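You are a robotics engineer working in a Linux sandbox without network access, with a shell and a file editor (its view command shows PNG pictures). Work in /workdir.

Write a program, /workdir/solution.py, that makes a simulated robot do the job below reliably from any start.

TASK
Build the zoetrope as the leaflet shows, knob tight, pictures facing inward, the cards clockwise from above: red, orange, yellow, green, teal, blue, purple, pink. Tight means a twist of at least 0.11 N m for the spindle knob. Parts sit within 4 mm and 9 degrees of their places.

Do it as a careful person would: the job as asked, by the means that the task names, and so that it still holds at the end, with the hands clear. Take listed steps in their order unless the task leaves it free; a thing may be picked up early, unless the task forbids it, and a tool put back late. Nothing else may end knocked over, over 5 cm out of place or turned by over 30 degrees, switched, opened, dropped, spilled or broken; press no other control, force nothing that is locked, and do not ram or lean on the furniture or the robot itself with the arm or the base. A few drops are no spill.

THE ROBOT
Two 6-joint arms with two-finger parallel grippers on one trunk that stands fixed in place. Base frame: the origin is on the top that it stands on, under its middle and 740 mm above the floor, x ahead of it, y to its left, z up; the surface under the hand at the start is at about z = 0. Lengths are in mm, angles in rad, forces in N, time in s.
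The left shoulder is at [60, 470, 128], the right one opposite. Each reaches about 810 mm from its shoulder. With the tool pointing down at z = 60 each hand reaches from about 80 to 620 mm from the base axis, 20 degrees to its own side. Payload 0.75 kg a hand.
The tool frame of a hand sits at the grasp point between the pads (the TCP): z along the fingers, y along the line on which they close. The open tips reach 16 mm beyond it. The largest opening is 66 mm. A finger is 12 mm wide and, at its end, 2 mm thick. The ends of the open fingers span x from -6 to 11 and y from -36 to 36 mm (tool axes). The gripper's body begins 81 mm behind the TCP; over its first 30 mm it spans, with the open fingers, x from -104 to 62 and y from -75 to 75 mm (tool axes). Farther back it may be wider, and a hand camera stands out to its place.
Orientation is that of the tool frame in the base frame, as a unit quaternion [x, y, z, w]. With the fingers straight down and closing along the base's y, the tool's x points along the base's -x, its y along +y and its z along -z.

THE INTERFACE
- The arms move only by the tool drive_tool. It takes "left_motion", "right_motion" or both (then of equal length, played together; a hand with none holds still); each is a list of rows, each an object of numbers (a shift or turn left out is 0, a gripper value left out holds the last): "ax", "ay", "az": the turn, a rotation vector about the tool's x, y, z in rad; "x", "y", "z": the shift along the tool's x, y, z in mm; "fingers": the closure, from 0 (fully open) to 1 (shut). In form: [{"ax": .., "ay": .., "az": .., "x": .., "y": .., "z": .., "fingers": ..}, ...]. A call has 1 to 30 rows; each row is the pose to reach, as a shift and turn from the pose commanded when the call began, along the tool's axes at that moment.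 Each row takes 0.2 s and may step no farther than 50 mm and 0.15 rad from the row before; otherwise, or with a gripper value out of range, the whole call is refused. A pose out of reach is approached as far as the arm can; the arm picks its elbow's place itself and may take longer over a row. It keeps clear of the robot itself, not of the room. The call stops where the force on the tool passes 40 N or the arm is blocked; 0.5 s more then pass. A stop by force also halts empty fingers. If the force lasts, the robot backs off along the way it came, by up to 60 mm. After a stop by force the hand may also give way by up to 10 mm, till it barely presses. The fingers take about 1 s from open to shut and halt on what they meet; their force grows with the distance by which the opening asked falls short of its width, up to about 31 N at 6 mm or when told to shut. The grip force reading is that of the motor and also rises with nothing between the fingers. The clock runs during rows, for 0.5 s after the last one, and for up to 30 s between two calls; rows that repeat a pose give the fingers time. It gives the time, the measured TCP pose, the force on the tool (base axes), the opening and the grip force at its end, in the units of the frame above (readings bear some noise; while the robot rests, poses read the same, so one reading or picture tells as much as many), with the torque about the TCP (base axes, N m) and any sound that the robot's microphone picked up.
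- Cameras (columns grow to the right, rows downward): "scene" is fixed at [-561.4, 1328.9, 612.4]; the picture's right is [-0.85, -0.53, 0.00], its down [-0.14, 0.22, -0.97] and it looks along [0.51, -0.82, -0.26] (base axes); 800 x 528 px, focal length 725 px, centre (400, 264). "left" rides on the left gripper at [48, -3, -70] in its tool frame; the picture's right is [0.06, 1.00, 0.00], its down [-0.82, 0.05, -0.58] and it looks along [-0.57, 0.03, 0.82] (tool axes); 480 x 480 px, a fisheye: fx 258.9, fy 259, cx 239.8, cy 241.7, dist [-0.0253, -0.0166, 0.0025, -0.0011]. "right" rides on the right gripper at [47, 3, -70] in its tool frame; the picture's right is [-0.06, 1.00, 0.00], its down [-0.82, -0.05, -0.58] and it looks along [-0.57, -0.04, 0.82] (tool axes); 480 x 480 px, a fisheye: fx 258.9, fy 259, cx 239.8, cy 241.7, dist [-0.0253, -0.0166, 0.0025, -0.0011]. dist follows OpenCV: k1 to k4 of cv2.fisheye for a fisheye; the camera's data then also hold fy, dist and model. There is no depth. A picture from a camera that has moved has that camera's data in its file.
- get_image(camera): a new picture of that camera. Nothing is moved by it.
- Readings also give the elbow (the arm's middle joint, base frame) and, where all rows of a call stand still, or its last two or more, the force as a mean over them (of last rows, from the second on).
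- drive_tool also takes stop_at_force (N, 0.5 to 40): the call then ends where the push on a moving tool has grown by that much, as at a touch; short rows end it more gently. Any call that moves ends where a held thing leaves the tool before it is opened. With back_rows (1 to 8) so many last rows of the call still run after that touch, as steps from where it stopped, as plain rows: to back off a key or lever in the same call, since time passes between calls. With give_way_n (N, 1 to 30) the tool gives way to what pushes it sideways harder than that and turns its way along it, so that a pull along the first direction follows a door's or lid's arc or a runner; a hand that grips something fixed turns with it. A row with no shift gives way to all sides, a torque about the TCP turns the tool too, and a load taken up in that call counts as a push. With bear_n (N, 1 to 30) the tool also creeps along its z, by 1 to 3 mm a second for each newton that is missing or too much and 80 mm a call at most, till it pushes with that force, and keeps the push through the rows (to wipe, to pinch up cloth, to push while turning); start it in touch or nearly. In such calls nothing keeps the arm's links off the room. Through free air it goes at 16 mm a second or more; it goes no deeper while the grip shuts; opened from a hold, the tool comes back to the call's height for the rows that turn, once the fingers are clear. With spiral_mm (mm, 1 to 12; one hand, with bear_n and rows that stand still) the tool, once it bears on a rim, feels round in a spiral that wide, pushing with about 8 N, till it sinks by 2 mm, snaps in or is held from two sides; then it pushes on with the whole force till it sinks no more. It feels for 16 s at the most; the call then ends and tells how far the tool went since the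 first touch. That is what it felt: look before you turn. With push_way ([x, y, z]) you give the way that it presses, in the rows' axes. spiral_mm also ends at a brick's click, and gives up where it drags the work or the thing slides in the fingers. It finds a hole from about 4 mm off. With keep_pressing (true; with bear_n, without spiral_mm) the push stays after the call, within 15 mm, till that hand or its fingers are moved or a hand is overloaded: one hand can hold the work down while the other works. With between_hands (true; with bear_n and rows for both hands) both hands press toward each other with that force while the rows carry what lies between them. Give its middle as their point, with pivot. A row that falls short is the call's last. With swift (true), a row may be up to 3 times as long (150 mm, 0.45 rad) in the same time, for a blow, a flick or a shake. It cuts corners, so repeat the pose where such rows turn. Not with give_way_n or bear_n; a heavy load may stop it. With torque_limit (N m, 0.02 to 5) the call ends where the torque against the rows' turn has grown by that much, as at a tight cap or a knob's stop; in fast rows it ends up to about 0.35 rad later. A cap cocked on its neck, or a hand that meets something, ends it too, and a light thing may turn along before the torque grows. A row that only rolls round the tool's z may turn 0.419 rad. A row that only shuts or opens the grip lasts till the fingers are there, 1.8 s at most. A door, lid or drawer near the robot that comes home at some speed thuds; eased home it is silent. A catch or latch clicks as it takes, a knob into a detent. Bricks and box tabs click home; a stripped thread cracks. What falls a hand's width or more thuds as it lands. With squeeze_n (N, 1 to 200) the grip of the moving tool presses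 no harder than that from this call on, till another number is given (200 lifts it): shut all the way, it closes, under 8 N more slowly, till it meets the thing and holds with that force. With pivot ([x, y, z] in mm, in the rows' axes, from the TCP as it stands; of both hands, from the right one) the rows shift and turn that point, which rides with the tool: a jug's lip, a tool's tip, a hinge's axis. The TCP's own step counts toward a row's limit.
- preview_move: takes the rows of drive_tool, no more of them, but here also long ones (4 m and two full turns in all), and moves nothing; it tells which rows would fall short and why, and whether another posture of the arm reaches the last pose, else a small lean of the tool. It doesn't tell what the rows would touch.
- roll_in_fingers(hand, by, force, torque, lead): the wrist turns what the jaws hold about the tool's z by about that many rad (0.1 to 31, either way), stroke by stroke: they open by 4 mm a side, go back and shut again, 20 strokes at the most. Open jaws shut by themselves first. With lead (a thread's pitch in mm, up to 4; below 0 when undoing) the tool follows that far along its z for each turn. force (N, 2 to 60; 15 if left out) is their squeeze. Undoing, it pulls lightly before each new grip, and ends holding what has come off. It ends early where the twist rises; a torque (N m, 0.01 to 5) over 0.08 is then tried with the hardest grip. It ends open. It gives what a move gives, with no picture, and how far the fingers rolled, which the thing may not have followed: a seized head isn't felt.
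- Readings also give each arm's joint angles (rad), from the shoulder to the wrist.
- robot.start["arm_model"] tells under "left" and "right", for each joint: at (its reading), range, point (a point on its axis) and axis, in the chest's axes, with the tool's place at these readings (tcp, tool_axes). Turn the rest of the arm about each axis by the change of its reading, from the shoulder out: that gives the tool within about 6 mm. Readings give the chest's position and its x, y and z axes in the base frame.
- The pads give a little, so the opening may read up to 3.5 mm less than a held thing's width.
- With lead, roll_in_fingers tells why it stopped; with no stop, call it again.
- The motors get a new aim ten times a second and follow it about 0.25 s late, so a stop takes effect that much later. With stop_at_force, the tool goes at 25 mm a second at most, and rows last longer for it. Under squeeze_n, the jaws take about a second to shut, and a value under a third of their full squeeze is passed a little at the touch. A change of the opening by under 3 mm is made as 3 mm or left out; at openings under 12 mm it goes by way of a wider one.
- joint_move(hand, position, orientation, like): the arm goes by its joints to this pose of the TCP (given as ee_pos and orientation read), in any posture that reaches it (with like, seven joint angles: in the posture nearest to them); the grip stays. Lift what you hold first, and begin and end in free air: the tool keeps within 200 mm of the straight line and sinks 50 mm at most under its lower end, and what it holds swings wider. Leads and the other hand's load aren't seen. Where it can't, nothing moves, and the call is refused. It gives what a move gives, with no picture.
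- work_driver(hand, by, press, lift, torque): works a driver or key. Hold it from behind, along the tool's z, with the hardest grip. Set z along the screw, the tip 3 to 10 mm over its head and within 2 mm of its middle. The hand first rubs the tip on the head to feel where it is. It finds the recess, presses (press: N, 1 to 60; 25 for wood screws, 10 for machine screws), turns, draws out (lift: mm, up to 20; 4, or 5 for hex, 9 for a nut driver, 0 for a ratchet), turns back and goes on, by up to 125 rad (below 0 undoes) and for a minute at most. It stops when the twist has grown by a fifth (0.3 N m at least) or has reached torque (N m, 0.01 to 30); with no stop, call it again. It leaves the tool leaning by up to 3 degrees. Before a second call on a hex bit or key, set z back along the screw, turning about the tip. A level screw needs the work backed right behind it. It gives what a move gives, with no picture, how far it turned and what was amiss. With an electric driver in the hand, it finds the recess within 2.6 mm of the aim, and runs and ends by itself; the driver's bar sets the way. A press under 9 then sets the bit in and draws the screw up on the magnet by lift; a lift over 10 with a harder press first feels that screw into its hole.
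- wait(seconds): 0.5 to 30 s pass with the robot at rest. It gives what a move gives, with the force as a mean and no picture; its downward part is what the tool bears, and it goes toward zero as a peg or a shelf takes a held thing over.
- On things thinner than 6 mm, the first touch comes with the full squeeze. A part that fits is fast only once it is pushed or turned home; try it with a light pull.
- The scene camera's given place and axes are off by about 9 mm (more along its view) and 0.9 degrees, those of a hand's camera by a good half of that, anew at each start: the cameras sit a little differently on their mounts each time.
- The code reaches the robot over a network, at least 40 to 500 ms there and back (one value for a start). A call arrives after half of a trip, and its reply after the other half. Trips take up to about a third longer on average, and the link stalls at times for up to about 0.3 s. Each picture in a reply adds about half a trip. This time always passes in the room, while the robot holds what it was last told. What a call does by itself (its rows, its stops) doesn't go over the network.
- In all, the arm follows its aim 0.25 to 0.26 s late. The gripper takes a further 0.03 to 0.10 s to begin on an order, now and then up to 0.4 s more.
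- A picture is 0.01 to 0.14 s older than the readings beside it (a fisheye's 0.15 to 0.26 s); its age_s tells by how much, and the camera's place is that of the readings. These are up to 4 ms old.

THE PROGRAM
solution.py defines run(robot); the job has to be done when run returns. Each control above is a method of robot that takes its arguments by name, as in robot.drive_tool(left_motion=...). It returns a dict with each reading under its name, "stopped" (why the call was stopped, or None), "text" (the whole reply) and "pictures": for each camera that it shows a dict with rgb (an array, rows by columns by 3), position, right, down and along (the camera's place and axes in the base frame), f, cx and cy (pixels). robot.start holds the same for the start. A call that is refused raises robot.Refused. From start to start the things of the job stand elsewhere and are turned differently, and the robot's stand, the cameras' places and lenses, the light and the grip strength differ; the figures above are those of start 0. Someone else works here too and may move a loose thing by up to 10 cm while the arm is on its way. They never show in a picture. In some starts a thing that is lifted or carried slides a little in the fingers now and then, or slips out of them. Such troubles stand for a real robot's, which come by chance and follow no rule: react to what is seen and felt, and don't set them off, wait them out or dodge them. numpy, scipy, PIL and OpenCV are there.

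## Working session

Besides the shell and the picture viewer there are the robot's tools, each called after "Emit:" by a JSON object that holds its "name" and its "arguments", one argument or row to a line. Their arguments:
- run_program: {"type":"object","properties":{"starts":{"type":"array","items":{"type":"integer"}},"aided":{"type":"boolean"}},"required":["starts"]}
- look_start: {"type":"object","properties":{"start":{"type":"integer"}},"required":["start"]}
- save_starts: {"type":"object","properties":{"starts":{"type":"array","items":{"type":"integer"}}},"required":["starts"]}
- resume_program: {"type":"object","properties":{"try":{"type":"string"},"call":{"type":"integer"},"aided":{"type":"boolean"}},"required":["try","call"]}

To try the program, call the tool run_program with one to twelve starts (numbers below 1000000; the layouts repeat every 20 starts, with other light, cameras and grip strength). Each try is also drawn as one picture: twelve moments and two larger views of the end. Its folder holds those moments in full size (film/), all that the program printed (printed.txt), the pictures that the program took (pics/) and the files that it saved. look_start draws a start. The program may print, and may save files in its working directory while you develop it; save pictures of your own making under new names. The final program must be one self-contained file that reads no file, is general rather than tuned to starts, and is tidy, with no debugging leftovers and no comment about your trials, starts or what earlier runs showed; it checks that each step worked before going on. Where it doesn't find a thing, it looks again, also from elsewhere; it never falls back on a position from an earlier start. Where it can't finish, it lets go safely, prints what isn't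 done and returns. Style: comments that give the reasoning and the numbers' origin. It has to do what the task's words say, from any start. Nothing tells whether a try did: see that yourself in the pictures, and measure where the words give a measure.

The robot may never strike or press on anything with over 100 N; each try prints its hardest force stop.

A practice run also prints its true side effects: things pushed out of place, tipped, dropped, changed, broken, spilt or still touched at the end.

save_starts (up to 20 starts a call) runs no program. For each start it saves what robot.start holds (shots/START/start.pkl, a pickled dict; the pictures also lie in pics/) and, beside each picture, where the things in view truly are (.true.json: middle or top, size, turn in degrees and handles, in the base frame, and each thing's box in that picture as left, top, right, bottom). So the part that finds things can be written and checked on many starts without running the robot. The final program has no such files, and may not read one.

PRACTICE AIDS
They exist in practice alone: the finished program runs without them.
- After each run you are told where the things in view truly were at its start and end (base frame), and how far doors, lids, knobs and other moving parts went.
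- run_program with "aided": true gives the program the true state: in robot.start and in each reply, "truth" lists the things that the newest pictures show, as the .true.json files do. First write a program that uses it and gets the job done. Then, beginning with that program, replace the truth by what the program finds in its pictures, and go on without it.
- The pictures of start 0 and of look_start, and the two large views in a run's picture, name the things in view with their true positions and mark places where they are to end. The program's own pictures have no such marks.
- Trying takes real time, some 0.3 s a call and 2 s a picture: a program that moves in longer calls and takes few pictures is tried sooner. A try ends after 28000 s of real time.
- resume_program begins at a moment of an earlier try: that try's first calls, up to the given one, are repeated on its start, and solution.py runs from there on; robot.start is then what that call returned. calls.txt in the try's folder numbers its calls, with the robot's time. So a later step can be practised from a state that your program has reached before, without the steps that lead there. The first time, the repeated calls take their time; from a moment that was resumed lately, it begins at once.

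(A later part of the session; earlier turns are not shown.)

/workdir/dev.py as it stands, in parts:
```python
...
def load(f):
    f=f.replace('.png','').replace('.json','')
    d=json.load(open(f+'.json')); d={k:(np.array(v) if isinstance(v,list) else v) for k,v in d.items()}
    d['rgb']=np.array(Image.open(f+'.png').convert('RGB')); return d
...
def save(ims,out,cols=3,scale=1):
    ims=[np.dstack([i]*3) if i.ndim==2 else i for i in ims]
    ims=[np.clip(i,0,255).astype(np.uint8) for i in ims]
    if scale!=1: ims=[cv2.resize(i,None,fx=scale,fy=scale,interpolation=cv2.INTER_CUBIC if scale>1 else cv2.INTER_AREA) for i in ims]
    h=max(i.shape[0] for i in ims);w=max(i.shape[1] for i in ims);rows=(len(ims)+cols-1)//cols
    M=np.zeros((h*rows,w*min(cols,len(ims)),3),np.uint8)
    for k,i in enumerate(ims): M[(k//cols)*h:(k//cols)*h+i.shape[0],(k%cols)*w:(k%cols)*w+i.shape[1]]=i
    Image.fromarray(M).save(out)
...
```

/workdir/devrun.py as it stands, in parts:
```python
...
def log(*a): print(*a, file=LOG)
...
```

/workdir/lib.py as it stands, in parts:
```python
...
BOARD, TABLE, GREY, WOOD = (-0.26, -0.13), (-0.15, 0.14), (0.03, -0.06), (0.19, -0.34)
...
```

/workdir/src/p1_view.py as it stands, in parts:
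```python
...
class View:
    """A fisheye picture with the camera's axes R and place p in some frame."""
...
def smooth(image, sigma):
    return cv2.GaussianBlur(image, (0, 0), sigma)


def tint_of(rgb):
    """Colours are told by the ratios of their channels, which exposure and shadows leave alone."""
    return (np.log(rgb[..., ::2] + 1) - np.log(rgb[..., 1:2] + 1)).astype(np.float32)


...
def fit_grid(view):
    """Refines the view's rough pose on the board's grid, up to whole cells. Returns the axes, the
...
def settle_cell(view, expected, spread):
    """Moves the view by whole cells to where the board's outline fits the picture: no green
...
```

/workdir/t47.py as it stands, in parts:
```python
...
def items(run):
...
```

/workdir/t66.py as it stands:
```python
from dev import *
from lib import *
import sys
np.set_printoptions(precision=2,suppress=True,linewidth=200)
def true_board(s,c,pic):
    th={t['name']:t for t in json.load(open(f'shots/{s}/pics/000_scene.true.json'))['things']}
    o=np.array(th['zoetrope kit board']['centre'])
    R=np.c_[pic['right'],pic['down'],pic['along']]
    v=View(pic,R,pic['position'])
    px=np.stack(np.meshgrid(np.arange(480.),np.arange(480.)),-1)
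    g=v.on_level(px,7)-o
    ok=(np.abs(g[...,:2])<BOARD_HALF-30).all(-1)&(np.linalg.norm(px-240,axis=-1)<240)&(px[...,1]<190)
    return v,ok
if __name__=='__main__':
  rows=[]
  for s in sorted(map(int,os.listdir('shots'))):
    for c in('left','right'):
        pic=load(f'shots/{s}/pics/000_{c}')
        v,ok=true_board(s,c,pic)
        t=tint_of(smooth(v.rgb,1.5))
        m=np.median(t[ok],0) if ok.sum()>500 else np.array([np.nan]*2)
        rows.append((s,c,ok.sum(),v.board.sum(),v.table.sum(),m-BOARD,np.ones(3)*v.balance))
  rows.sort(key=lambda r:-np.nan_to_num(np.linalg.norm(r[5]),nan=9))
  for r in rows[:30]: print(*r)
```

Emit:
{"name": "save_starts", "arguments": {
  "starts": [960,961,962,963,964,965,966,967,968,969,970,971,972,973,974,975,976,977,978,979]
}}

```text
shots/960: start.pkl, pics/000_scene.true.json, pics/000_right.true.json, pics/000_left.true.json
shots/961: start.pkl, pics/000_scene.true.json, pics/000_right.true.json, pics/000_left.true.json
shots/962: start.pkl, pics/000_scene.true.json, pics/000_right.true.json, pics/000_left.true.json
shots/963: start.pkl, pics/000_scene.true.json, pics/000_right.true.json, pics/000_left.true.json
shots/964: start.pkl, pics/000_scene.true.json, pics/000_right.true.json, pics/000_left.true.json
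shots/965: start.pkl, pics/000_scene.true.json, pics/000_right.true.json, pics/000_left.true.json
shots/966: start.pkl, pics/000_scene.true.json, pics/000_right.true.json, pics/000_left.true.json
shots/967: start.pkl, pics/000_scene.true.json, pics/000_right.true.json, pics/000_left.true.json
shots/968: start.pkl, pics/000_scene.true.json, pics/000_right.true.json, pics/000_left.true.json
shots/969: start.pkl, pics/000_scene.true.json, pics/000_right.true.json, pics/000_left.true.json
shots/970: start.pkl, pics/000_scene.true.json, pics/000_right.true.json, pics/000_left.true.json
shots/971: start.pkl, pics/000_scene.true.json, pics/000_right.true.json, pics/000_left.true.json
shots/972: start.pkl, pics/000_scene.true.json, pics/000_right.true.json, pics/000_left.true.json
shots/973: start.pkl, pics/000_scene.true.json, pics/000_right.true.json, pics/000_left.true.json
shots/974: start.pkl, pics/000_scene.true.json, pics/000_right.true.json, pics/000_left.true.json
shots/975: start.pkl, pics/000_scene.true.json, pics/000_right.true.json, pics/000_left.true.json
shots/976: start.pkl, pics/000_scene.true.json, pics/000_right.true.json, pics/000_left.true.json
shots/977: start.pkl, pics/000_scene.true.json, pics/000_right.true.json, pics/000_left.true.json
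shots/978: start.pkl, pics/000_scene.true.json, pics/000_right.true.json, pics/000_left.true.json
shots/979: start.pkl, pics/000_scene.true.json, pics/000_right.true.json, pics/000_left.true.json
```

Emit:
{"name": "save_starts", "arguments": {
  "starts": [980,981,982,983,984,985,986,987,988,989,990,991,992,993,994,995,996,997,998,999]
}}

```text
shots/980: start.pkl, pics/000_scene.true.json, pics/000_right.true.json, pics/000_left.true.json
shots/981: start.pkl, pics/000_scene.true.json, pics/000_right.true.json, pics/000_left.true.json
shots/982: start.pkl, pics/000_scene.true.json, pics/000_right.true.json, pics/000_left.true.json
shots/983: start.pkl, pics/000_scene.true.json, pics/000_right.true.json, pics/000_left.true.json
shots/984: start.pkl, pics/000_scene.true.json, pics/000_right.true.json, pics/000_left.true.json
shots/985: start.pkl, pics/000_scene.true.json, pics/000_right.true.json, pics/000_left.true.json
shots/986: start.pkl, pics/000_scene.true.json, pics/000_right.true.json, pics/000_left.true.json
shots/987: start.pkl, pics/000_scene.true.json, pics/000_right.true.json, pics/000_left.true.json
shots/988: start.pkl, pics/000_scene.true.json, pics/000_right.true.json, pics/000_left.true.json
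shots/989: start.pkl, pics/000_scene.true.json, pics/000_right.true.json, pics/000_left.true.json
shots/990: start.pkl, pics/000_scene.true.json, pics/000_right.true.json, pics/000_left.true.json
shots/991: start.pkl, pics/000_scene.true.json, pics/000_right.true.json, pics/000_left.true.json
shots/992: start.pkl, pics/000_scene.true.json, pics/000_right.true.json, pics/000_left.true.json
shots/993: start.pkl, pics/000_scene.true.json, pics/000_right.true.json, pics/000_left.true.json
shots/994: start.pkl, pics/000_scene.true.json, pics/000_right.true.json, pics/000_left.true.json
shots/995: start.pkl, pics/000_scene.true.json, pics/000_right.true.json, pics/000_left.true.json
shots/996: start.pkl, pics/000_scene.true.json, pics/000_right.true.json, pics/000_left.true.json
shots/997: start.pkl, pics/000_scene.true.json, pics/000_right.true.json, pics/000_left.true.json
shots/998: start.pkl, pics/000_scene.true.json, pics/000_right.true.json, pics/000_left.true.json
shots/999: start.pkl, pics/000_scene.true.json, pics/000_right.true.json, pics/000_left.true.json
```

```bash
cd /workdir && cat > t69.py <<'E'
from t66 import *
import pickle
from multiprocessing import Pool
def job(a):
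    s,c=a
    pic=load(f'shots/{s}/pics/000_{c}')
    th={t['name']:t for t in json.load(open(f'shots/{s}/pics/000_scene.true.json'))['things']}
    o=np.r_[th['zoetrope kit board']['centre'][:2],0]
    R=Rotation.from_matrix(np.c_[pic['right'],pic['down'],pic['along']]).as_matrix()
    v=View(pic,R,pic['position']-o)
    cast=np.median(tint_of(v.soft)[v.board],0)-BOARD
    g=np.median(v.soft[v.board][:,1])
    hp=v.rgb.mean(2)-smooth(v.rgb.mean(2),1.5)
    noise=1.48*np.median(np.abs(hp[v.table]))/np.median(v.rgb.mean(2)[v.table])
    lv=np.log(v.rgb.mean(2)+8)
    sharp=np.percentile((smooth(lv,.6)-smooth(lv,1.5))[v.board],97)
    tb=np.median(v.tint[v.table],0)-TABLE
    fix=fit_grid(v); ok=fix is not None; cell=False
    if ok:
        v.R,v.p=fix[:2]; cell=settle_cell(v,v.p,np.eye(2)*70**2)
    clip=(v.rgb.max(2)>252).mean()
    return dict(s=s,c=c,cast=np.linalg.norm(cast),castv=cast,g=g,noise=noise,sharp=sharp,tb=np.linalg.norm(tb),ok=ok,cell=cell,clip=clip,nb=v.board.sum())
if __name__=='__main__':
    cv2.setNumThreads(1)
    A=[(s,c) for s in sorted(map(int,os.listdir('shots'))) for c in('left','right')]
    with Pool(2) as p: rows=p.map(job,A)
    pickle.dump(rows,open('screen.pkl','wb'))
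    print(len(rows),'fails',[(r['s'],r['c'],r['ok'],r['cell']) for r in rows if not r['cell']])
    for k,sg in (('cast',-1),('g',1),('g',-1),('noise',-1),('sharp',1),('sharp',-1),('tb',-1),('clip',-1),('nb',1)):
        rows.sort(key=lambda r:sg*r[k]); print(k,'med %.3f'%rows[len(rows)//2][k],' '.join('%d%s:%.3f'%(r['s'],r['c'][0],r[k]) for r in rows[:7]))
E
OMP_NUM_THREADS=1 OPENBLAS_NUM_THREADS=1 python3 t69.py
```

```text
368 fails [(112, 'left', True, np.False_), (523, 'left', True, np.False_), (532, 'left', True, np.False_), (540, 'left', True, np.False_), (552, 'left', True, np.False_), (710, 'left', True, np.False_), (912, 'left', True, np.False_), (930, 'left', True, np.False_), (932, 'left', False, False), (950, 'left', True, np.False_), (976, 'left', True, np.False_)]
cast med 0.036 994r:0.288 710l:0.201 958l:0.151 980l:0.124 951r:0.121 518r:0.116 543l:0.111
g med 95.856 559l:57.195 112l:69.310 523r:70.449 531l:70.879 917r:71.984 967l:73.768 953l:74.093
g med 95.775 928l:136.490 500r:130.267 511r:126.848 5r:124.897 990r:124.644 510l:124.599 520r:123.983
noise med 0.009 509r:0.022 953l:0.022 531r:0.021 4r:0.021 963r:0.021 974r:0.020 944r:0.020
sharp med 0.060 978r:0.035 941l:0.035 940l:0.035 991r:0.036 543r:0.036 931r:0.036 974l:0.036
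sharp med 0.060 912r:0.090 531r:0.089 524l:0.088 951r:0.086 547r:0.086 956r:0.085 911r:0.085
tb med 0.007 932l:0.108 951l:0.029 536l:0.027 940r:0.027 940l:0.026 555l:0.026 511l:0.025
clip med 0.000 518l:0.166 928l:0.157 951l:0.150 526l:0.145 926l:0.140 510l:0.136 975l:0.121
nb med 43170.000 932l:960.000 942r:26562.000 531r:26852.000 109r:28584.000 991r:28685.000 975r:28758.000 924r:28898.000
```

```bash
cd /workdir && python3 - <<'E'
from t66 import *
ims=[]
for s,c in((932,'left'),(994,'right'),(559,'left'),(928,'left')):
    pic=load(f'shots/{s}/pics/000_{c}'); v=View(pic,np.eye(3),np.zeros(3)); m=v.rgb.copy(); m[v.board]=(0,255,0); m[v.table]=(0,0,255); ims+= [v.rgb,m]; print(s,v.balance)
save(ims,'v/a.png',4,0.6)
E
```

```text
932 [0.58 0.65 0.68]
994 [1.23 0.97 0.84]
559 [1.67 1.68 1.63]
928 [0.66 0.7  0.72]
```

View /workdir/v/a.png

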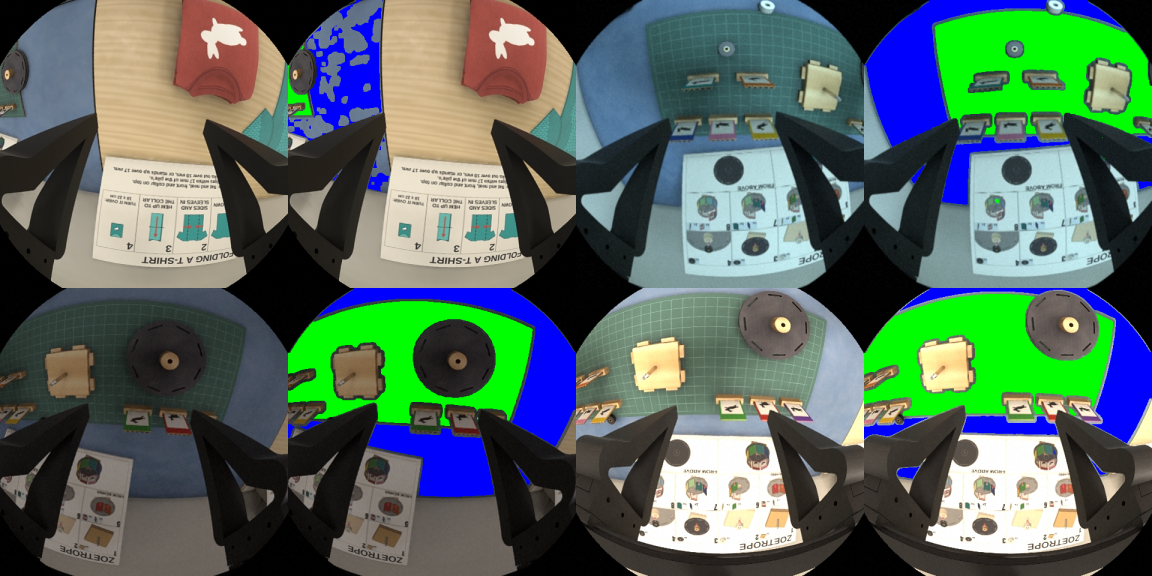

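```bash
cd /workdir && python3 - <<'E'
import pickle,os,numpy as np
from scipy.spatial.transform import Rotation
np.set_printoptions(precision=2,suppress=True,linewidth=200)
S={int(s):pickle.load(open(f'shots/{s}/start.pkl','rb')) for s in os.listdir('shots')}
for h in('left','right'):
    P={s:np.array(d[h+'_ee_pos']) for s,d in S.items()}
    a=np.array(list(P.values())); print(h,np.percentile(a,[0,2,50,98,100],axis=0))
    med=np.median(a,0)
    for s in sorted(P,key=lambda s:-np.linalg.norm(P[s]-med))[:6]:
        print(s,P[s],Rotation.from_quat(S[s][h+'_orientation']).as_matrix()[:,2],np.array(S[s][h+'_joint angles']),S[s][h+'_grip_width'])
for s in sorted(S):
    if s%20==12: print(s,S[s]['left_ee_pos'],S[s]['right_ee_pos'],S[s]['pictures']['scene']['position'])
E
cat shots/932/pics/000_scene.true.json | head -c 2500; cp shots/932/pics/000_scene.png v/a.png
```

```text
left [[275.9   16.1  219.8 ]
 [281.16  31.47 219.97]
 [341.65  77.2  220.7 ]
 [350.3  136.21 272.43]
 [350.9  691.2  279.5 ]]
932 [349.4 691.2 268.8] [-0.02 -0.01 -1.  ] [-0.65  0.04  0.    1.38 -0.    1.74 -0.65] 66.0
987 [275.9  84.3 279.5] [-0.01  0.01 -1.  ] [1.06 0.35 0.   0.92 0.   1.89 1.05] 66.1
900 [286.7  25.2 259.9] [-0.01  0.01 -1.  ] [1.1  0.68 0.   0.42 0.   2.06 1.09] 66.0
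549 [280.1  67.5 276. ] [-0.01  0.01 -1.  ] [1.07 0.43 0.   0.8  0.   1.93 1.06] 65.9
507 [278.4  73.6 272.5] [-0.01  0.01 -1.  ] [1.07 0.39 0.   0.88 0.   1.89 1.06] 66.0
8 [281.5  61.9 273.3] [-0.01  0.01 -1.  ] [1.07 0.46 0.   0.77 0.   1.93 1.07] 66.0
right [[ 269.4  -353.8   220.8 ]
 [ 275.83 -326.05  221.33]
 [ 318.   -206.75  254.4 ]
 [ 412.49 -143.86  320.47]
 [ 440.6  -130.2   324.8 ]]
531 [ 440.6 -353.8  221.8] [-0.01 -0.01 -1.  ] [ 0.3   0.14  0.    1.41 -0.    1.6   0.29] 65.9
949 [ 409.8 -341.1  255.2] [-0.01 -0.01 -1.  ] [ 0.35  0.06  0.    1.41 -0.    1.69  0.35] 65.9
504 [ 405.3 -330.2  222.2] [-0.01 -0.01 -1.  ] [ 0.39  0.05  0.    1.52 -0.    1.58  0.38] 66.1
929 [ 417.7 -319.2  221.8] [-0.01 -0.01 -1.  ] [ 0.4   0.11  0.    1.46 -0.    1.59  0.4 ] 66.1
909 [ 426.  -301.8  221.4] [-0.01 -0.01 -1.  ] [ 0.43  0.16  0.    1.39 -0.    1.61  0.43] 66.0
501 [ 421.5 -302.4  221.8] [-0.01 -0.01 -1.  ] [0.43 0.14 0.   1.41 0.   1.6  0.43] 66.0
12 [336.4, 103.5, 220.8] [311.5, -166.3, 285.8] [214.9 851.2 315.8]
112 [324.8, 135.8, 221.3] [302.4, -182.3, 242.6] [273.  843.8 351.8]
512 [336.2, 104.2, 220.7] [321.8, -144.4, 221.4] [221.6 831.9 408.7]
532 [324.9, 137.0, 245.0] [363.1, -204.3, 221.6] [228.4 812.5 448.7]
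552 [339.9, 92.0, 257.7] [310.4, -168.1, 271.8] [ 127.9 1170.5  482.1]
912 [334.5, 110.2, 220.7] [358.0, -213.7, 221.6] [-402.   977.7  528.8]
932 [349.4, 691.2, 268.8] [317.3, -154.9, 260.5] [ 129.5 1129.2  479.3]
952 [339.4, 91.8, 220.4] [323.5, -140.0, 221.5] [-369.8  972.1  595.5]
972 [339.6, 92.2, 220.5] [318.9, -150.2, 221.7] [-404.2 -510.4  462.5]
992 [325.8, 133.8, 221.2] [294.1, -195.2, 260.8] [ -78.1 1103.8  582.2]
{"time_s": 0.0, "things": [{"name": "bearing collar", "centre": [137.0, -70.0, 8.0], "size": [24.0, 23.0, 16.0], "yaw": 68.0, "tilt": 0, "foot_top_z": [0.0, 16.0], "box": [469, 275, 483, 289]}, {"name": "slotted turntable", "centre": [320.0, 271.0, 22.0], "size": [144.0, 144.0, 30.0], "yaw": -171.0, "tilt": 0, "foot_top_z": [7.0, 37.0], "box": [276, 340, 385, 398]}, {"name": "red picture card", "centre": [433.0, 161.0, 49.0], "size": [44.0, 3.0, 80.0], "yaw": -90.0, "tilt": 1, "foot_top_z": [9.0, 89.0], "box": [264, 274, 277, 325]}, {"name": "orange picture card", "centre": [348.0, -199.0, 49.0], "size": [44.0, 3.0, 80.0], "yaw": -90.0, "tilt": 1, "foot_top_z": [9.0, 89.0], "box": [365, 210, 371, 248]}, {"name": "yellow picture card", "centre": [433.0, -184.0, 49.0], "size": [44.0, 3.0, 80.0], "yaw": -90.0, "tilt": 1, "foot_top_z": [9.0, 89.0], "box": [319, 210, 327, 249]}, {"name": "green picture card", "centre": [433.0, 91.0, 49.0], "size": [44.0, 3.0, 80.0], "yaw": -90.0, "tilt": 1, "foot_top_z": [9.0, 89.0], "box": [278, 258, 290, 306]}, {"name": "teal picture card", "centre": [348.0, -284.0, 49.0], "size": [44.0, 3.0, 80.0], "yaw": -90.0, "tilt": 1, "foot_top_z": [9.0, 89.0], "box": [373, 198, 378, 234]}, {"name": "blue picture card", "centre": [433.0, -324.0, 49.0], "size": [44.0, 3.0, 80.0], "yaw": -90.0, "tilt": 1, "foot_top_z": [9.0, 89.0],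 "box": [335, 192, 342, 227]}, {"name": "purple picture card", "centre": [433.0, 231.0, 49.0], "size": [44.0, 3.0, 80.0], "yaw": -90.0, "tilt": 1, "foot_top_z": [9.0, 89.0], "box": [248, 292, 263, 347]}, {"name": "pink picture card", "centre": [433.0, -254.0, 49.0], "size": [44.0, 3.0, 80.0], "yaw": -90.0, "tilt": 1, "foot_top_z": [9.0, 89.0], "box": [327, 201, 335, 237]}, {"name": "spindle knob", "centre": [280.0, -53.0, 14.0], "size": [27.0, 27.0, 14.0], "yaw": 98.0, "tilt": 0, "foot_top_z": [7.0, 21.0], "box": [386, 272, 401, 284]}, {"name": "spindle stand", "centre": [358.0, -49.0, 45.0], "size": [90.0, 90.0, 76.0], "yaw": -90.0, "tilt": 0, "foot_top_z": [7.0, 83.0], "box": [318, 239, 378, 291]}, {"name": "folded red t-shirt", "centre": [290.0, 815.0, 31.0], "size": [189.0, 229.0, 21.0], "yaw": -89.0, "tilt": 0, "foot_top_z": [18.0, 43.0]}, {"name": "zoetrope kit board", "centre": [348.0, -49.0, 13.0], "size": [680.0, 260.0, 25.0], "yaw": -90.0, "tilt": 0, "foot_top_z": [0.0, 25.0], "box": [212, 220, 443, 386]}, {"name": "folded red t-shirt", "centre": [293.0, 819.0, 10.0], "size": [189.0, 229.0, 21.0], "yaw
```

View /workdir/v/a.png

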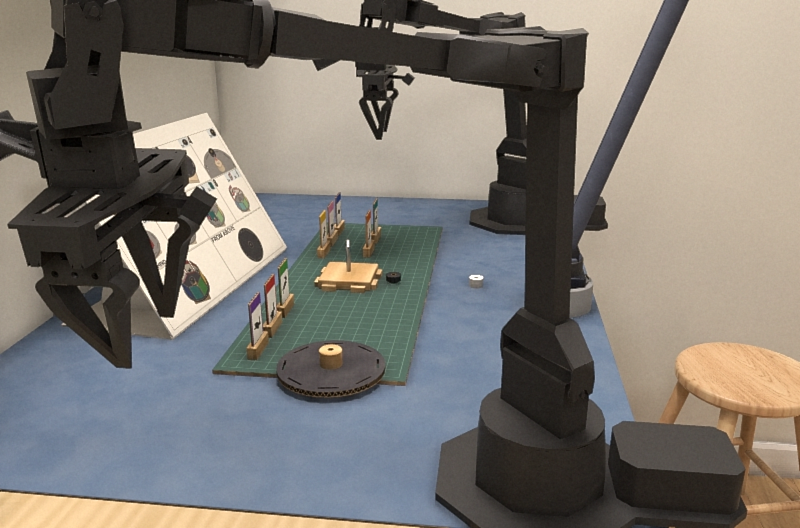

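Emit:
{"name": "run_program", "arguments": {
  "starts": [710,994,932,559,928,958,951,978,941,953,931,930],
  "aided": true
}}

```text
start 710: the program ran to its end; ended at 1144 s after 807 calls; force stops 0; side effects: none; picture: runs/054_start710/film.png
truly, at the start (base frame, mm): bearing collar middle [247.0, -83.0, 15.0], turned -99.0 degrees; slotted turntable middle [311.0, 263.0, 22.0], turned 111.0 degrees; red picture card middle [433.0, 161.0, 49.0], turned -90.0 degrees; orange picture card middle [348.0, -199.0, 49.0], turned -90.0 degrees; yellow picture card middle [433.0, -184.0, 49.0], turned -90.0 degrees; green picture card middle [433.0, 91.0, 49.0], turned -90.0 degrees; teal picture card middle [348.0, -284.0, 49.0], turned -90.0 degrees; blue picture card middle [433.0, -324.0, 49.0], turned -90.0 degrees; purple picture card middle [433.0, 231.0, 49.0], turned -90.0 degrees; pink picture card middle [433.0, -254.0, 49.0], turned -90.0 degrees; spindle knob middle [437.0, -395.0, 11.0], turned -144.0 degrees; spindle stand middle [358.0, -49.0, 45.0], turned -90.0 degrees; zoetrope kit board middle [348.0, -49.0, 13.0], turned -90.0 degrees; zoetrope leaflet middle [632.0, 4.0, 133.0], turned -85.0 degrees
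truly, at the end (base frame, mm): slotted turntable middle [358.0, -49.0, 56.0], turned -45.0 degrees; red picture card middle [358.0, -111.0, 81.0], turned -180.0 degrees; orange picture card middle [314.0, -93.0, 81.0], turned 135.0 degrees; yellow picture card middle [296.0, -49.0, 81.0], turned 90.0 degrees; green picture card middle [314.0, -6.0, 81.0], turned 44.0 degrees; teal picture card middle [358.0, 13.0, 81.0], turned 0.0 degrees; blue picture card middle [401.0, -6.0, 81.0], turned -44.0 degrees; purple picture card middle [420.0, -49.0, 81.0], turned -90.0 degrees; pink picture card middle [401.0, -93.0, 81.0], turned -136.0 degrees; spindle knob middle [358.0, -49.0, 79.0], turned -160.0 degrees; zoetrope kit board middle [348.0, -49.0, 13.0], turned -90.0 degrees
The zoetrope is built.

start 994: the program ran to its end; ended at 1167 s after 798 calls; force stops 0; side effects: none; picture: runs/054_start994/film.png
truly, at the start (base frame, mm): bearing collar middle [209.0, -167.0, 12.0], turned 130.0 degrees; slotted turntable middle [275.0, 151.0, 22.0], turned 142.0 degrees; red picture card middle [433.0, 161.0, 49.0], turned -90.0 degrees; orange picture card middle [348.0, -199.0, 49.0], turned -90.0 degrees; yellow picture card middle [433.0, -184.0, 49.0], turned -90.0 degrees; green picture card middle [433.0, 91.0, 49.0], turned -90.0 degrees; teal picture card middle [348.0, -284.0, 49.0], turned -90.0 degrees; blue picture card middle [433.0, -324.0, 49.0], turned -90.0 degrees; purple picture card middle [433.0, 231.0, 49.0], turned -90.0 degrees; pink picture card middle [433.0, -254.0, 49.0], turned -90.0 degrees; spindle knob middle [297.0, -241.0, 14.0], turned -81.0 degrees; spindle stand middle [358.0, -49.0, 45.0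], turned -90.0 degrees; zoetrope kit board middle [348.0, -49.0, 13.0], turned -90.0 degrees; zoetrope leaflet middle [612.0, -140.0, 133.0], turned -86.0 degrees
truly, at the end (base frame, mm): slotted turntable middle [357.0, -49.0, 56.0], turned 1.0 degrees; red picture card middle [358.0, -111.0, 81.0], turned -179.0 degrees; orange picture card middle [314.0, -93.0, 81.0], turned 136.0 degrees; yellow picture card middle [295.0, -50.0, 81.0], turned 91.0 degrees; green picture card middle [313.0, -6.0, 81.0], turned 45.0 degrees; teal picture card middle [357.0, 13.0, 81.0], turned 1.0 degrees; blue picture card middle [401.0, -5.0, 81.0], turned -44.0 degrees; purple picture card middle [419.0, -48.0, 81.0], turned -89.0 degrees; pink picture card middle [402.0, -92.0, 81.0], turned -134.0 degrees; spindle knob middle [358.0, -49.0, 79.0], turned -19.0 degrees; spindle stand middle [358.0, -49.0, 45.0], turned -90.0 degrees; zoetrope kit board middle [348.0, -49.0, 13.0], turned -90.0 degrees; zoetrope leaflet middle [612.0, -140.0, 133.0], turned -86.0 degrees
The zoetrope is built.

start 932: the program ran to its end; ended at 1085 s after 763 calls; force stops 0; side effects: none; picture: runs/054_start932/film.png
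truly, at the start (base frame, mm): bearing collar middle [137.0, -70.0, 8.0], turned 68.0 degrees; slotted turntable middle [320.0, 271.0, 22.0], turned -171.0 degrees; red picture card middle [433.0, 161.0, 49.0], turned -90.0 degrees; orange picture card middle [348.0, -199.0, 49.0], turned -90.0 degrees; yellow picture card middle [433.0, -184.0, 49.0], turned -90.0 degrees; green picture card middle [433.0, 91.0, 49.0], turned -90.0 degrees; teal picture card middle [348.0, -284.0, 49.0], turned -90.0 degrees; blue picture card middle [433.0, -324.0, 49.0], turned -90.0 degrees; purple picture card middle [433.0, 231.0, 49.0], turned -90.0 degrees; pink picture card middle [433.0, -254.0, 49.0], turned -90.0 degrees; spindle knob middle [280.0, -53.0, 14.0], turned 98.0 degrees; spindle stand middle [358.0, -49.0, 45.0], turned -90.0 degrees; folded red t-shirt middle [290.0, 815.0, 31.0], turned -89.0 degrees; zoetrope kit board middle [348.0, -49.0, 13.0], turned -90.0 degrees; folded red t-shirt middle [293.0, 819.0, 10.0], turned -91.0 degrees; zoetrope leaflet middle [639.0, -21.0, 133.0], turned -98.0 degrees
truly, at the end (base frame, mm): slotted turntable middle [358.0, -48.0, 56.0], turned 44.0 degrees; red picture card middle [357.0, -111.0, 81.0], turned 179.0 degrees; orange picture card middle [313.0, -92.0, 81.0], turned 134.0 degrees; yellow picture card middle [296.0, -48.0, 81.0], turned 89.0 degrees; green picture card middle [314.0, -4.0, 81.0], turned 44.0 degrees; teal picture card middle [359.0, 14.0, 81.0], turned 0.0 degrees; blue picture card middle [402.0, -5.0, 81.0], turned -46.0 degrees; purple picture card middle [420.0, -50.0, 81.0], turned -91.0 degrees; pink picture card middle [401.0, -93.0, 81.0], turned -135.0 degrees; spindle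 knob middle [358.0, -49.0, 79.0], turned 127.0 degrees; spindle stand middle [358.0, -49.0, 45.0], turned -90.0 degrees; zoetrope kit board middle [348.0, -49.0, 13.0], turned -90.0 degrees
The zoetrope is built.

start 559: the program ran to its end; ended at 1238 s after 791 calls; force stops 0; side effects: none; picture: runs/054_start559/film.png
truly, at the start (base frame, mm): bearing collar middle [168.0, -106.0, 8.0], turned 169.0 degrees; slotted turntable middle [327.0, 136.0, 22.0], turned -108.0 degrees; red picture card middle [433.0, 161.0, 49.0], turned -90.0 degrees; orange picture card middle [348.0, -199.0, 49.0], turned -90.0 degrees; yellow picture card middle [433.0, -184.0, 49.0], turned -90.0 degrees; green picture card middle [433.0, 91.0, 49.0], turned -90.0 degrees; teal picture card middle [348.0, -284.0, 49.0], turned -90.0 degrees; blue picture card middle [433.0, -324.0, 49.0], turned -90.0 degrees; purple picture card middle [433.0, 231.0, 49.0], turned -90.0 degrees; pink picture card middle [433.0, -254.0, 49.0], turned -90.0 degrees; spindle knob middle [477.0, -140.0, 14.0], turned 11.0 degrees; spindle stand middle [358.0, -49.0, 45.0], turned -90.0 degrees; zoetrope kit board middle [348.0, -49.0, 13.0], turned -90.0 degrees; zoetrope leaflet middle [644.0, -135.0, 133.0], turned -100.0 degrees
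truly, at the end (base frame, mm): slotted turntable middle [358.0, -49.0, 56.0], turned 91.0 degrees; red picture card middle [359.0, -111.0, 81.0], turned -180.0 degrees; orange picture card middle [315.0, -93.0, 81.0], turned 136.0 degrees; yellow picture card middle [297.0, -49.0, 81.0], turned 91.0 degrees; green picture card middle [314.0, -5.0, 81.0], turned 46.0 degrees; teal picture card middle [358.0, 13.0, 81.0], turned 1.0 degrees; blue picture card middle [402.0, -4.0, 81.0], turned -44.0 degrees; purple picture card middle [420.0, -48.0, 81.0], turned -90.0 degrees; pink picture card middle [402.0, -92.0, 81.0], turned -135.0 degrees; spindle knob middle [359.0, -49.0, 79.0], turned -106.0 degrees; spindle stand middle [359.0, -49.0, 45.0], turned -90.0 degrees; zoetrope kit board middle [348.0, -49.0, 13.0], turned -90.0 degrees; zoetrope leaflet middle [644.0, -135.0, 133.0], turned -100.0 degrees
The zoetrope is built.

start 928: the program ran to its end; ended at 1170 s after 833 calls; force stops 0; side effects: none; picture: runs/054_start928/film.png
truly, at the start (base frame, mm): bearing collar middle [157.0, -163.0, 8.0], turned 150.0 degrees; slotted turntable middle [269.0, 170.0, 22.0], turned -80.0 degrees; red picture card middle [433.0, 161.0, 49.0], turned -90.0 degrees; orange picture card middle [348.0, -199.0, 49.0], turned -90.0 degrees; yellow picture card middle [433.0, -184.0, 49.0], turned -90.0 degrees; green picture card middle [433.0, 91.0, 49.0], turned -90.0 degrees; teal picture card middle [348.0, -284.0, 49.0], turned -90.0 degrees; blue picture card middle [433.0, -324.0, 49.0], turned -90.0 degrees; purple picture card middle [433.0, 231.0, 49.0], turned -90.0 degrees; pink picture card middle [433.0, -254.0,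 49.0], turned -90.0 degrees; spindle knob middle [476.0, -203.0, 14.0], turned -29.0 degrees; spindle stand middle [358.0, -49.0, 45.0], turned -90.0 degrees; zoetrope kit board middle [348.0, -49.0, 13.0], turned -90.0 degrees; zoetrope leaflet middle [639.0, 69.0, 133.0], turned -92.0 degrees
truly, at the end (base frame, mm): slotted turntable middle [358.0, -49.0, 56.0], turned 140.0 degrees; red picture card middle [363.0, -111.0, 81.0], turned -175.0 degrees; orange picture card middle [318.0, -96.0, 81.0], turned 139.0 degrees; yellow picture card middle [296.0, -54.0, 81.0], turned 95.0 degrees; green picture card middle [311.0, -9.0, 81.0], turned 50.0 degrees; teal picture card middle [353.0, 13.0, 81.0], turned 5.0 degrees; blue picture card middle [398.0, -2.0, 81.0], turned -41.0 degrees; purple picture card middle [420.0, -44.0, 81.0], turned -86.0 degrees; pink picture card middle [406.0, -89.0, 81.0], turned -131.0 degrees; spindle knob middle [358.0, -49.0, 79.0], turned -147.0 degrees; spindle stand middle [358.0, -49.0, 45.0], turned -90.0 degrees; zoetrope kit board middle [348.0, -49.0, 13.0], turned -90.0 degrees
The zoetrope is built.

start 958: the program ran to its end; ended at 1290 s after 915 calls; force stops 0; side effects: none; picture: runs/054_start958/film.png
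truly, at the start (base frame, mm): bearing collar middle [110.0, -82.0, 8.0], turned 85.0 degrees; slotted turntable middle [230.0, 240.0, 22.0], turned 72.0 degrees; red picture card middle [383.0, 161.0, 49.0], turned -90.0 degrees; orange picture card middle [298.0, -199.0, 49.0], turned -90.0 degrees; yellow picture card middle [383.0, -184.0, 49.0], turned -90.0 degrees; green picture card middle [383.0, 91.0, 49.0], turned -90.0 degrees; teal picture card middle [298.0, -284.0, 49.0], turned -90.0 degrees; blue picture card middle [383.0, -324.0, 49.0], turned -90.0 degrees; purple picture card middle [383.0, 231.0, 49.0], turned -90.0 degrees; pink picture card middle [383.0, -254.0, 49.0], turned -90.0 degrees; spindle knob middle [218.0, 54.0, 14.0], turned -87.0 degrees; spindle stand middle [308.0, -49.0, 45.0], turned -90.0 degrees; zoetrope kit board middle [298.0, -49.0, 13.0], turned -90.0 degrees; zoetrope leaflet middle [565.0, 61.0, 133.0], turned -88.0 degrees
truly, at the end (base frame, mm): slotted turntable middle [307.0, -50.0, 56.0], turned -92.0 degrees; red picture card middle [305.0, -111.0, 81.0], turned 178.0 degrees; orange picture card middle [262.0, -91.0, 81.0], turned 133.0 degrees; yellow picture card middle [245.0, -47.0, 81.0], turned 88.0 degrees; green picture card middle [265.0, -4.0, 81.0], turned 43.0 degrees; teal picture card middle [310.0, 13.0, 81.0], turned -3.0 degrees; blue picture card middle [353.0, -8.0, 81.0], turned -47.0 degrees; purple picture card middle [369.0, -52.0, 81.0], turned -92.0 degrees; pink picture card middle [349.0, -95.0, 81.0], turned -137.0 degrees; spindle knob middle [307.0, -49.0, 79.0], turned -97.0 degrees; spindle stand middle [307.0, -49.0, 45.0], turned -90.0 degrees; zoetrope kit board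 middle [298.0, -49.0, 13.0], turned -90.0 degrees; zoetrope leaflet middle [565.0, 61.0, 133.0], turned -88.0 degrees
The zoetrope is built.

start 951: the program ran to its end; ended at 1103 s after 745 calls; force stops 0; side effects: none; picture: runs/054_start951/film.png
truly, at the start (base frame, mm): bearing collar middle [225.0, -174.0, 15.0], turned 48.0 degrees; slotted turntable middle [309.0, 198.0, 22.0], turned -5.0 degrees; red picture card middle [433.0, 161.0, 49.0], turned -90.0 degrees; orange picture card middle [348.0, -199.0, 49.0], turned -90.0 degrees; yellow picture card middle [433.0, -184.0, 49.0], turned -90.0 degrees; green picture card middle [433.0, 91.0, 49.0], turned -90.0 degrees; teal picture card middle [348.0, -284.0, 49.0], turned -90.0 degrees; blue picture card middle [433.0, -324.0, 49.0], turned -90.0 degrees; purple picture card middle [433.0, 231.0, 49.0], turned -90.0 degrees; pink picture card middle [433.0, -254.0, 49.0], turned -90.0 degrees; spindle knob middle [311.0, -176.0, 14.0], turned -86.0 degrees; spindle stand middle [358.0, -49.0, 45.0], turned -90.0 degrees; zoetrope kit board middle [348.0, -49.0, 13.0], turned -90.0 degrees; zoetrope leaflet middle [634.0, -22.0, 133.0], turned -92.0 degrees
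truly, at the end (base frame, mm): slotted turntable middle [358.0, -49.0, 56.0], turned -136.0 degrees; red picture card middle [356.0, -111.0, 81.0], turned 179.0 degrees; orange picture card middle [313.0, -92.0, 81.0], turned 134.0 degrees; yellow picture card middle [296.0, -48.0, 81.0], turned 89.0 degrees; green picture card middle [315.0, -4.0, 81.0], turned 44.0 degrees; teal picture card middle [360.0, 13.0, 81.0], turned -1.0 degrees; blue picture card middle [403.0, -6.0, 81.0], turned -46.0 degrees; purple picture card middle [420.0, -50.0, 81.0], turned -92.0 degrees; pink picture card middle [401.0, -94.0, 81.0], turned -136.0 degrees; spindle knob middle [358.0, -49.0, 79.0], turned -11.0 degrees; spindle stand middle [358.0, -49.0, 45.0], turned -90.0 degrees; zoetrope kit board middle [348.0, -49.0, 13.0], turned -90.0 degrees
The zoetrope is built.

start 978: the program ran to its end; ended at 1235 s after 739 calls; force stops 0; side effects: none; picture: runs/054_start978/film.png
truly, at the start (base frame, mm): bearing collar middle [110.0, -82.0, 8.0], turned 85.0 degrees; slotted turntable middle [230.0, 240.0, 22.0], turned 72.0 degrees; red picture card middle [383.0, 161.0, 49.0], turned -90.0 degrees; orange picture card middle [298.0, -199.0, 49.0], turned -90.0 degrees; yellow picture card middle [383.0, -184.0, 49.0], turned -90.0 degrees; green picture card middle [383.0, 91.0, 49.0], turned -90.0 degrees; teal picture card middle [298.0, -284.0, 49.0], turned -90.0 degrees; blue picture card middle [383.0, -324.0, 49.0], turned -90.0 degrees; purple picture card middle [383.0, 231.0, 49.0], turned -90.0 degrees; pink picture card middle [383.0, -254.0, 49.0], turned -90.0 degrees; spindle knob middle [218.0, 54.0, 14.0], turned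 -87.0 degrees; spindle stand middle [308.0, -49.0, 45.0], turned -90.0 degrees; zoetrope kit board middle [298.0, -49.0, 13.0], turned -90.0 degrees; zoetrope leaflet middle [565.0, 61.0, 133.0], turned -87.0 degrees
truly, at the end (base frame, mm): slotted turntable middle [307.0, -48.0, 56.0], turned -91.0 degrees; red picture card middle [307.0, -110.0, 81.0], turned 179.0 degrees; orange picture card middle [263.0, -92.0, 81.0], turned 134.0 degrees; yellow picture card middle [245.0, -47.0, 81.0], turned 89.0 degrees; green picture card middle [264.0, -4.0, 81.0], turned 44.0 degrees; teal picture card middle [308.0, 14.0, 81.0], turned -1.0 degrees; blue picture card middle [352.0, -5.0, 81.0], turned -46.0 degrees; purple picture card middle [369.0, -49.0, 81.0], turned -91.0 degrees; pink picture card middle [350.0, -93.0, 81.0], turned -135.0 degrees; spindle knob middle [308.0, -48.0, 79.0], turned -96.0 degrees; spindle stand middle [308.0, -48.0, 45.0], turned -90.0 degrees; zoetrope kit board middle [298.0, -49.0, 13.0], turned -90.0 degrees; zoetrope leaflet middle [565.0, 61.0, 133.0], turned -87.0 degrees
The zoetrope is built.

start 941: the program ran to its end; ended at 1253 s after 887 calls; force stops 0; side effects: none; picture: runs/054_start941/film.png
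truly, at the start (base frame, mm): bearing collar middle [135.0, -113.0, 8.0], turned 36.0 degrees; slotted turntable middle [264.0, 150.0, 22.0], turned -115.0 degrees; red picture card middle [433.0, 161.0, 49.0], turned -90.0 degrees; orange picture card middle [348.0, -199.0, 49.0], turned -90.0 degrees; yellow picture card middle [433.0, -184.0, 49.0], turned -90.0 degrees; green picture card middle [433.0, 91.0, 49.0], turned -90.0 degrees; teal picture card middle [348.0, -284.0, 49.0], turned -90.0 degrees; blue picture card middle [433.0, -324.0, 49.0], turned -90.0 degrees; purple picture card middle [433.0, 231.0, 49.0], turned -90.0 degrees; pink picture card middle [433.0, -254.0, 49.0], turned -90.0 degrees; spindle knob middle [275.0, -103.0, 14.0], turned 178.0 degrees; spindle stand middle [358.0, -49.0, 45.0], turned -90.0 degrees; zoetrope kit board middle [348.0, -49.0, 13.0], turned -90.0 degrees; zoetrope leaflet middle [653.0, -136.0, 133.0], turned -94.0 degrees
truly, at the end (base frame, mm): slotted turntable middle [358.0, -50.0, 56.0], turned 89.0 degrees; red picture card middle [357.0, -112.0, 81.0], turned 179.0 degrees; orange picture card middle [313.0, -93.0, 81.0], turned 134.0 degrees; yellow picture card middle [296.0, -49.0, 81.0], turned 89.0 degrees; green picture card middle [315.0, -6.0, 81.0], turned 44.0 degrees; teal picture card middle [359.0, 12.0, 81.0], turned -1.0 degrees; blue picture card middle [402.0, -7.0, 81.0], turned -45.0 degrees; purple picture card middle [420.0, -51.0, 81.0], turned -90.0 degrees; pink picture card middle [401.0, -95.0, 81.0], turned -136.0 degrees; spindle knob middle [358.0, -50.0, 79.0], turned -150.0 degrees; spindle stand middle [358.0, -50.0, 45.0], turned -90.0 degrees; zoetrope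 kit board middle [348.0, -49.0, 13.0], turned -90.0 degrees
The zoetrope is built.

start 953: the program ran to its end; ended at 1259 s after 815 calls; force stops 0; side effects: none; picture: runs/054_start953/film.png
truly, at the start (base frame, mm): bearing collar middle [129.0, -139.0, 8.0], turned 149.0 degrees; slotted turntable middle [286.0, 173.0, 22.0], turned 139.0 degrees; red picture card middle [433.0, 161.0, 49.0], turned -90.0 degrees; orange picture card middle [348.0, -199.0, 49.0], turned -90.0 degrees; yellow picture card middle [433.0, -184.0, 49.0], turned -90.0 degrees; green picture card middle [433.0, 91.0, 49.0], turned -90.0 degrees; teal picture card middle [348.0, -284.0, 49.0], turned -90.0 degrees; blue picture card middle [433.0, -324.0, 49.0], turned -90.0 degrees; purple picture card middle [433.0, 231.0, 49.0], turned -90.0 degrees; pink picture card middle [433.0, -254.0, 49.0], turned -90.0 degrees; spindle knob middle [282.0, -26.0, 14.0], turned 12.0 degrees; spindle stand middle [358.0, -49.0, 45.0], turned -90.0 degrees; zoetrope kit board middle [348.0, -49.0, 13.0], turned -90.0 degrees; zoetrope leaflet middle [638.0, 54.0, 133.0], turned -94.0 degrees
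truly, at the end (base frame, mm): slotted turntable middle [358.0, -49.0, 56.0], turned 0.0 degrees; red picture card middle [358.0, -110.0, 81.0], turned -180.0 degrees; orange picture card middle [314.0, -93.0, 81.0], turned 135.0 degrees; yellow picture card middle [296.0, -49.0, 81.0], turned 90.0 degrees; green picture card middle [314.0, -5.0, 81.0], turned 46.0 degrees; teal picture card middle [358.0, 13.0, 81.0], turned 1.0 degrees; blue picture card middle [401.0, -4.0, 81.0], turned -45.0 degrees; purple picture card middle [420.0, -48.0, 81.0], turned -90.0 degrees; pink picture card middle [402.0, -92.0, 81.0], turned -135.0 degrees; spindle knob middle [358.0, -49.0, 79.0], turned 81.0 degrees; spindle stand middle [358.0, -49.0, 45.0], turned -90.0 degrees; zoetrope kit board middle [348.0, -49.0, 13.0], turned -90.0 degrees
The zoetrope is built.

start 931: the program ran to its end; ended at 1174 s after 769 calls; force stops 0; side effects: none; picture: runs/054_start931/film.png
truly, at the start (base frame, mm): bearing collar middle [225.0, -174.0, 15.0], turned 48.0 degrees; slotted turntable middle [309.0, 198.0, 22.0], turned -5.0 degrees; red picture card middle [433.0, 161.0, 49.0], turned -90.0 degrees; orange picture card middle [348.0, -199.0, 49.0], turned -90.0 degrees; yellow picture card middle [433.0, -184.0, 49.0], turned -90.0 degrees; green picture card middle [433.0, 91.0, 49.0], turned -90.0 degrees; teal picture card middle [348.0, -284.0, 49.0], turned -90.0 degrees; blue picture card middle [433.0, -324.0, 49.0], turned -90.0 degrees; purple picture card middle [433.0, 231.0, 49.0], turned -90.0 degrees; pink picture card middle [433.0, -254.0, 49.0], turned -90.0 degrees; spindle knob middle [311.0, -176.0, 14.0], turned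 -86.0 degrees; spindle stand middle [358.0, -49.0, 45.0], turned -90.0 degrees; zoetrope kit board middle [348.0, -49.0, 13.0], turned -90.0 degrees; zoetrope leaflet middle [634.0, -21.0, 133.0], turned -92.0 degrees
truly, at the end (base frame, mm): slotted turntable middle [357.0, -49.0, 56.0], turned -135.0 degrees; red picture card middle [358.0, -111.0, 81.0], turned -180.0 degrees; orange picture card middle [314.0, -93.0, 81.0], turned 135.0 degrees; yellow picture card middle [296.0, -49.0, 81.0], turned 90.0 degrees; green picture card middle [314.0, -6.0, 81.0], turned 45.0 degrees; teal picture card middle [357.0, 13.0, 81.0], turned 0.0 degrees; blue picture card middle [401.0, -5.0, 81.0], turned -45.0 degrees; purple picture card middle [419.0, -49.0, 81.0], turned -89.0 degrees; pink picture card middle [401.0, -93.0, 81.0], turned -135.0 degrees; spindle knob middle [358.0, -49.0, 79.0], turned -9.0 degrees; spindle stand middle [358.0, -49.0, 45.0], turned -90.0 degrees; zoetrope kit board middle [348.0, -49.0, 13.0], turned -90.0 degrees
The zoetrope is built.

start 930: the program ran to its end; ended at 1303 s after 843 calls; force stops 0; side effects: none; picture: runs/054_start930/film.png
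truly, at the start (base frame, mm): bearing collar middle [247.0, -83.0, 15.0], turned -99.0 degrees; slotted turntable middle [311.0, 263.0, 22.0], turned 111.0 degrees; red picture card middle [433.0, 161.0, 49.0], turned -90.0 degrees; orange picture card middle [348.0, -199.0, 49.0], turned -90.0 degrees; yellow picture card middle [433.0, -184.0, 49.0], turned -90.0 degrees; green picture card middle [433.0, 91.0, 49.0], turned -90.0 degrees; teal picture card middle [348.0, -284.0, 49.0], turned -90.0 degrees; blue picture card middle [433.0, -324.0, 49.0], turned -90.0 degrees; purple picture card middle [433.0, 231.0, 49.0], turned -90.0 degrees; pink picture card middle [433.0, -254.0, 49.0], turned -90.0 degrees; spindle knob middle [437.0, -395.0, 11.0], turned -144.0 degrees; spindle stand middle [358.0, -49.0, 45.0], turned -90.0 degrees; zoetrope kit board middle [348.0, -49.0, 13.0], turned -90.0 degrees; zoetrope leaflet middle [632.0, 4.0, 133.0], turned -85.0 degrees
truly, at the end (base frame, mm): slotted turntable middle [357.0, -49.0, 56.0], turned -45.0 degrees; red picture card middle [357.0, -111.0, 81.0], turned 180.0 degrees; orange picture card middle [313.0, -93.0, 81.0], turned 135.0 degrees; yellow picture card middle [295.0, -49.0, 81.0], turned 89.0 degrees; green picture card middle [314.0, -5.0, 81.0], turned 45.0 degrees; teal picture card middle [357.0, 13.0, 81.0], turned -1.0 degrees; blue picture card middle [401.0, -5.0, 81.0], turned -44.0 degrees; purple picture card middle [419.0, -49.0, 81.0], turned -91.0 degrees; pink picture card middle [401.0, -93.0, 81.0], turned -135.0 degrees; spindle knob middle [357.0, -49.0, 79.0], turned -161.0 degrees; spindle stand middle [357.0, -49.0, 45.0], turned -90.0 degrees; zoetrope kit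 board middle [348.0, -49.0, 13.0], turned -90.0 degrees
The zoetrope is built.
```

```bash
cd /workdir && python3 sm.py 054
```

```text
054_start559  791 1237.7 207 | unloc 0 | ring no 0 | tw .03 .07 .15 .14 .16 .17 .18 .18 .19 | knob -106 -106 | cards 0/0 -0/0 -1/0 0/0 0/0 1/0 0/0 -0/0
     ['the red card has missed its slot'] []
054_start710  807 1144.3 208 | unloc 3 | ring no 0 | tw .01 .08 .15 .17 .18 .19 | knob -160 -160 | cards 0/0 0/0 0/0 -0/0 0/0 -1/0 0/0 -0/0
054_start928  833 1170.1 218 | unloc 1 | ring no 0 | tw .05 .12 .16 .19 .17 .17 .19 .20 | knob -147 -147 | cards 0/0 -0/0 0/0 -0/0 0/0 -0/0 0/0 0/0
     ['the pink card has missed its slot'] []
054_start930  843 1302.6 218 | unloc 5 | ring no 0 | tw .01 .09 .15 .16 .17 .18 .18 | knob -161 -161 | cards 0/0 0/0 0/0 -0/0 0/0 0/0 0/0 0/0
054_start931  769 1173.7 201 | unloc 2 | ring no 0 | tw .01 .08 .14 .16 .18 .18 .18 .20 | knob -10 -9 | cards 0/0 -0/0 -1/0 -1/0 0/0 0/0 0/0 0/0
     ['the purple card has missed its slot'] []
054_start932  763 1084.8 188 | unloc 1 | ring no 0 | tw .00 .13 .15 .16 .16 .16 .17 .16 .20 .22 | knob 126 127 | cards 1/0 1/0 0/0 0/0 0/0 -0/0 0/0 0/0
054_start941  887 1253.4 215 | unloc 2 | ring no 0 | tw .03 .10 .15 .12 .16 .15 .13 .18 .17 .18 .20 | knob -151 -150 | cards 0/0 0/0 0/0 -0/0 0/0 -0/0 0/0 0/0
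     ['the yellow card has missed its slot', 'the green card has missed its slot'] []
054_start951  745 1103.3 190 | unloc 0 | ring no 0 | tw .04 .11 .14 .15 .17 .18 .18 .17 .18 .20 | knob -12 -11 | cards 0/0 0/0 0/0 0/0 0/0 0/0 0/0 0/0
054_start953  815 1259.1 204 | unloc 2 | ring no 0 | tw .03 .10 .13 .17 .15 .18 .14 .19 .19 | knob 80 81 | cards -1/0 0/0 0/0 0/0 0/0 0/0 0/0 -0/0
     ['the yellow card has missed its slot'] []
054_start958  915 1289.7 227 | unloc 0 | ring no 0 | tw 0.0 .07 .15 .14 .14 .15 .14 .06 .06 .09 .09 .11 .15 .15 .14 .16 .17 .16 .17 .18 | knob -97 -97 | cards -1/0 -1/0 0/0 0/0 1/0 0/0 0/0 -0/0
     ['the green card has missed its slot', 'the green card leans in its slot'] []
054_start978  739 1234.4 187 | unloc 1 | ring no 0 | tw .02 .10 .15 .15 .16 .18 .17 .17 .18 .21 | knob -97 -96 | cards 0/0 0/0 0/0 -0/0 0/0 0/0 0/0 0/0
     ['the yellow card leans in its slot'] []
054_start994  798 1167.2 211 | unloc 3 | ring no 0 | tw .03 .15 .14 .16 .19 .16 .19 .20 | knob -19 -19 | cards 0/0 -0/0 0/0 -0/0 0/0 0/0 0/0 0/0
     ['the green card has missed its slot', 'the pink card has missed its slot'] []
```

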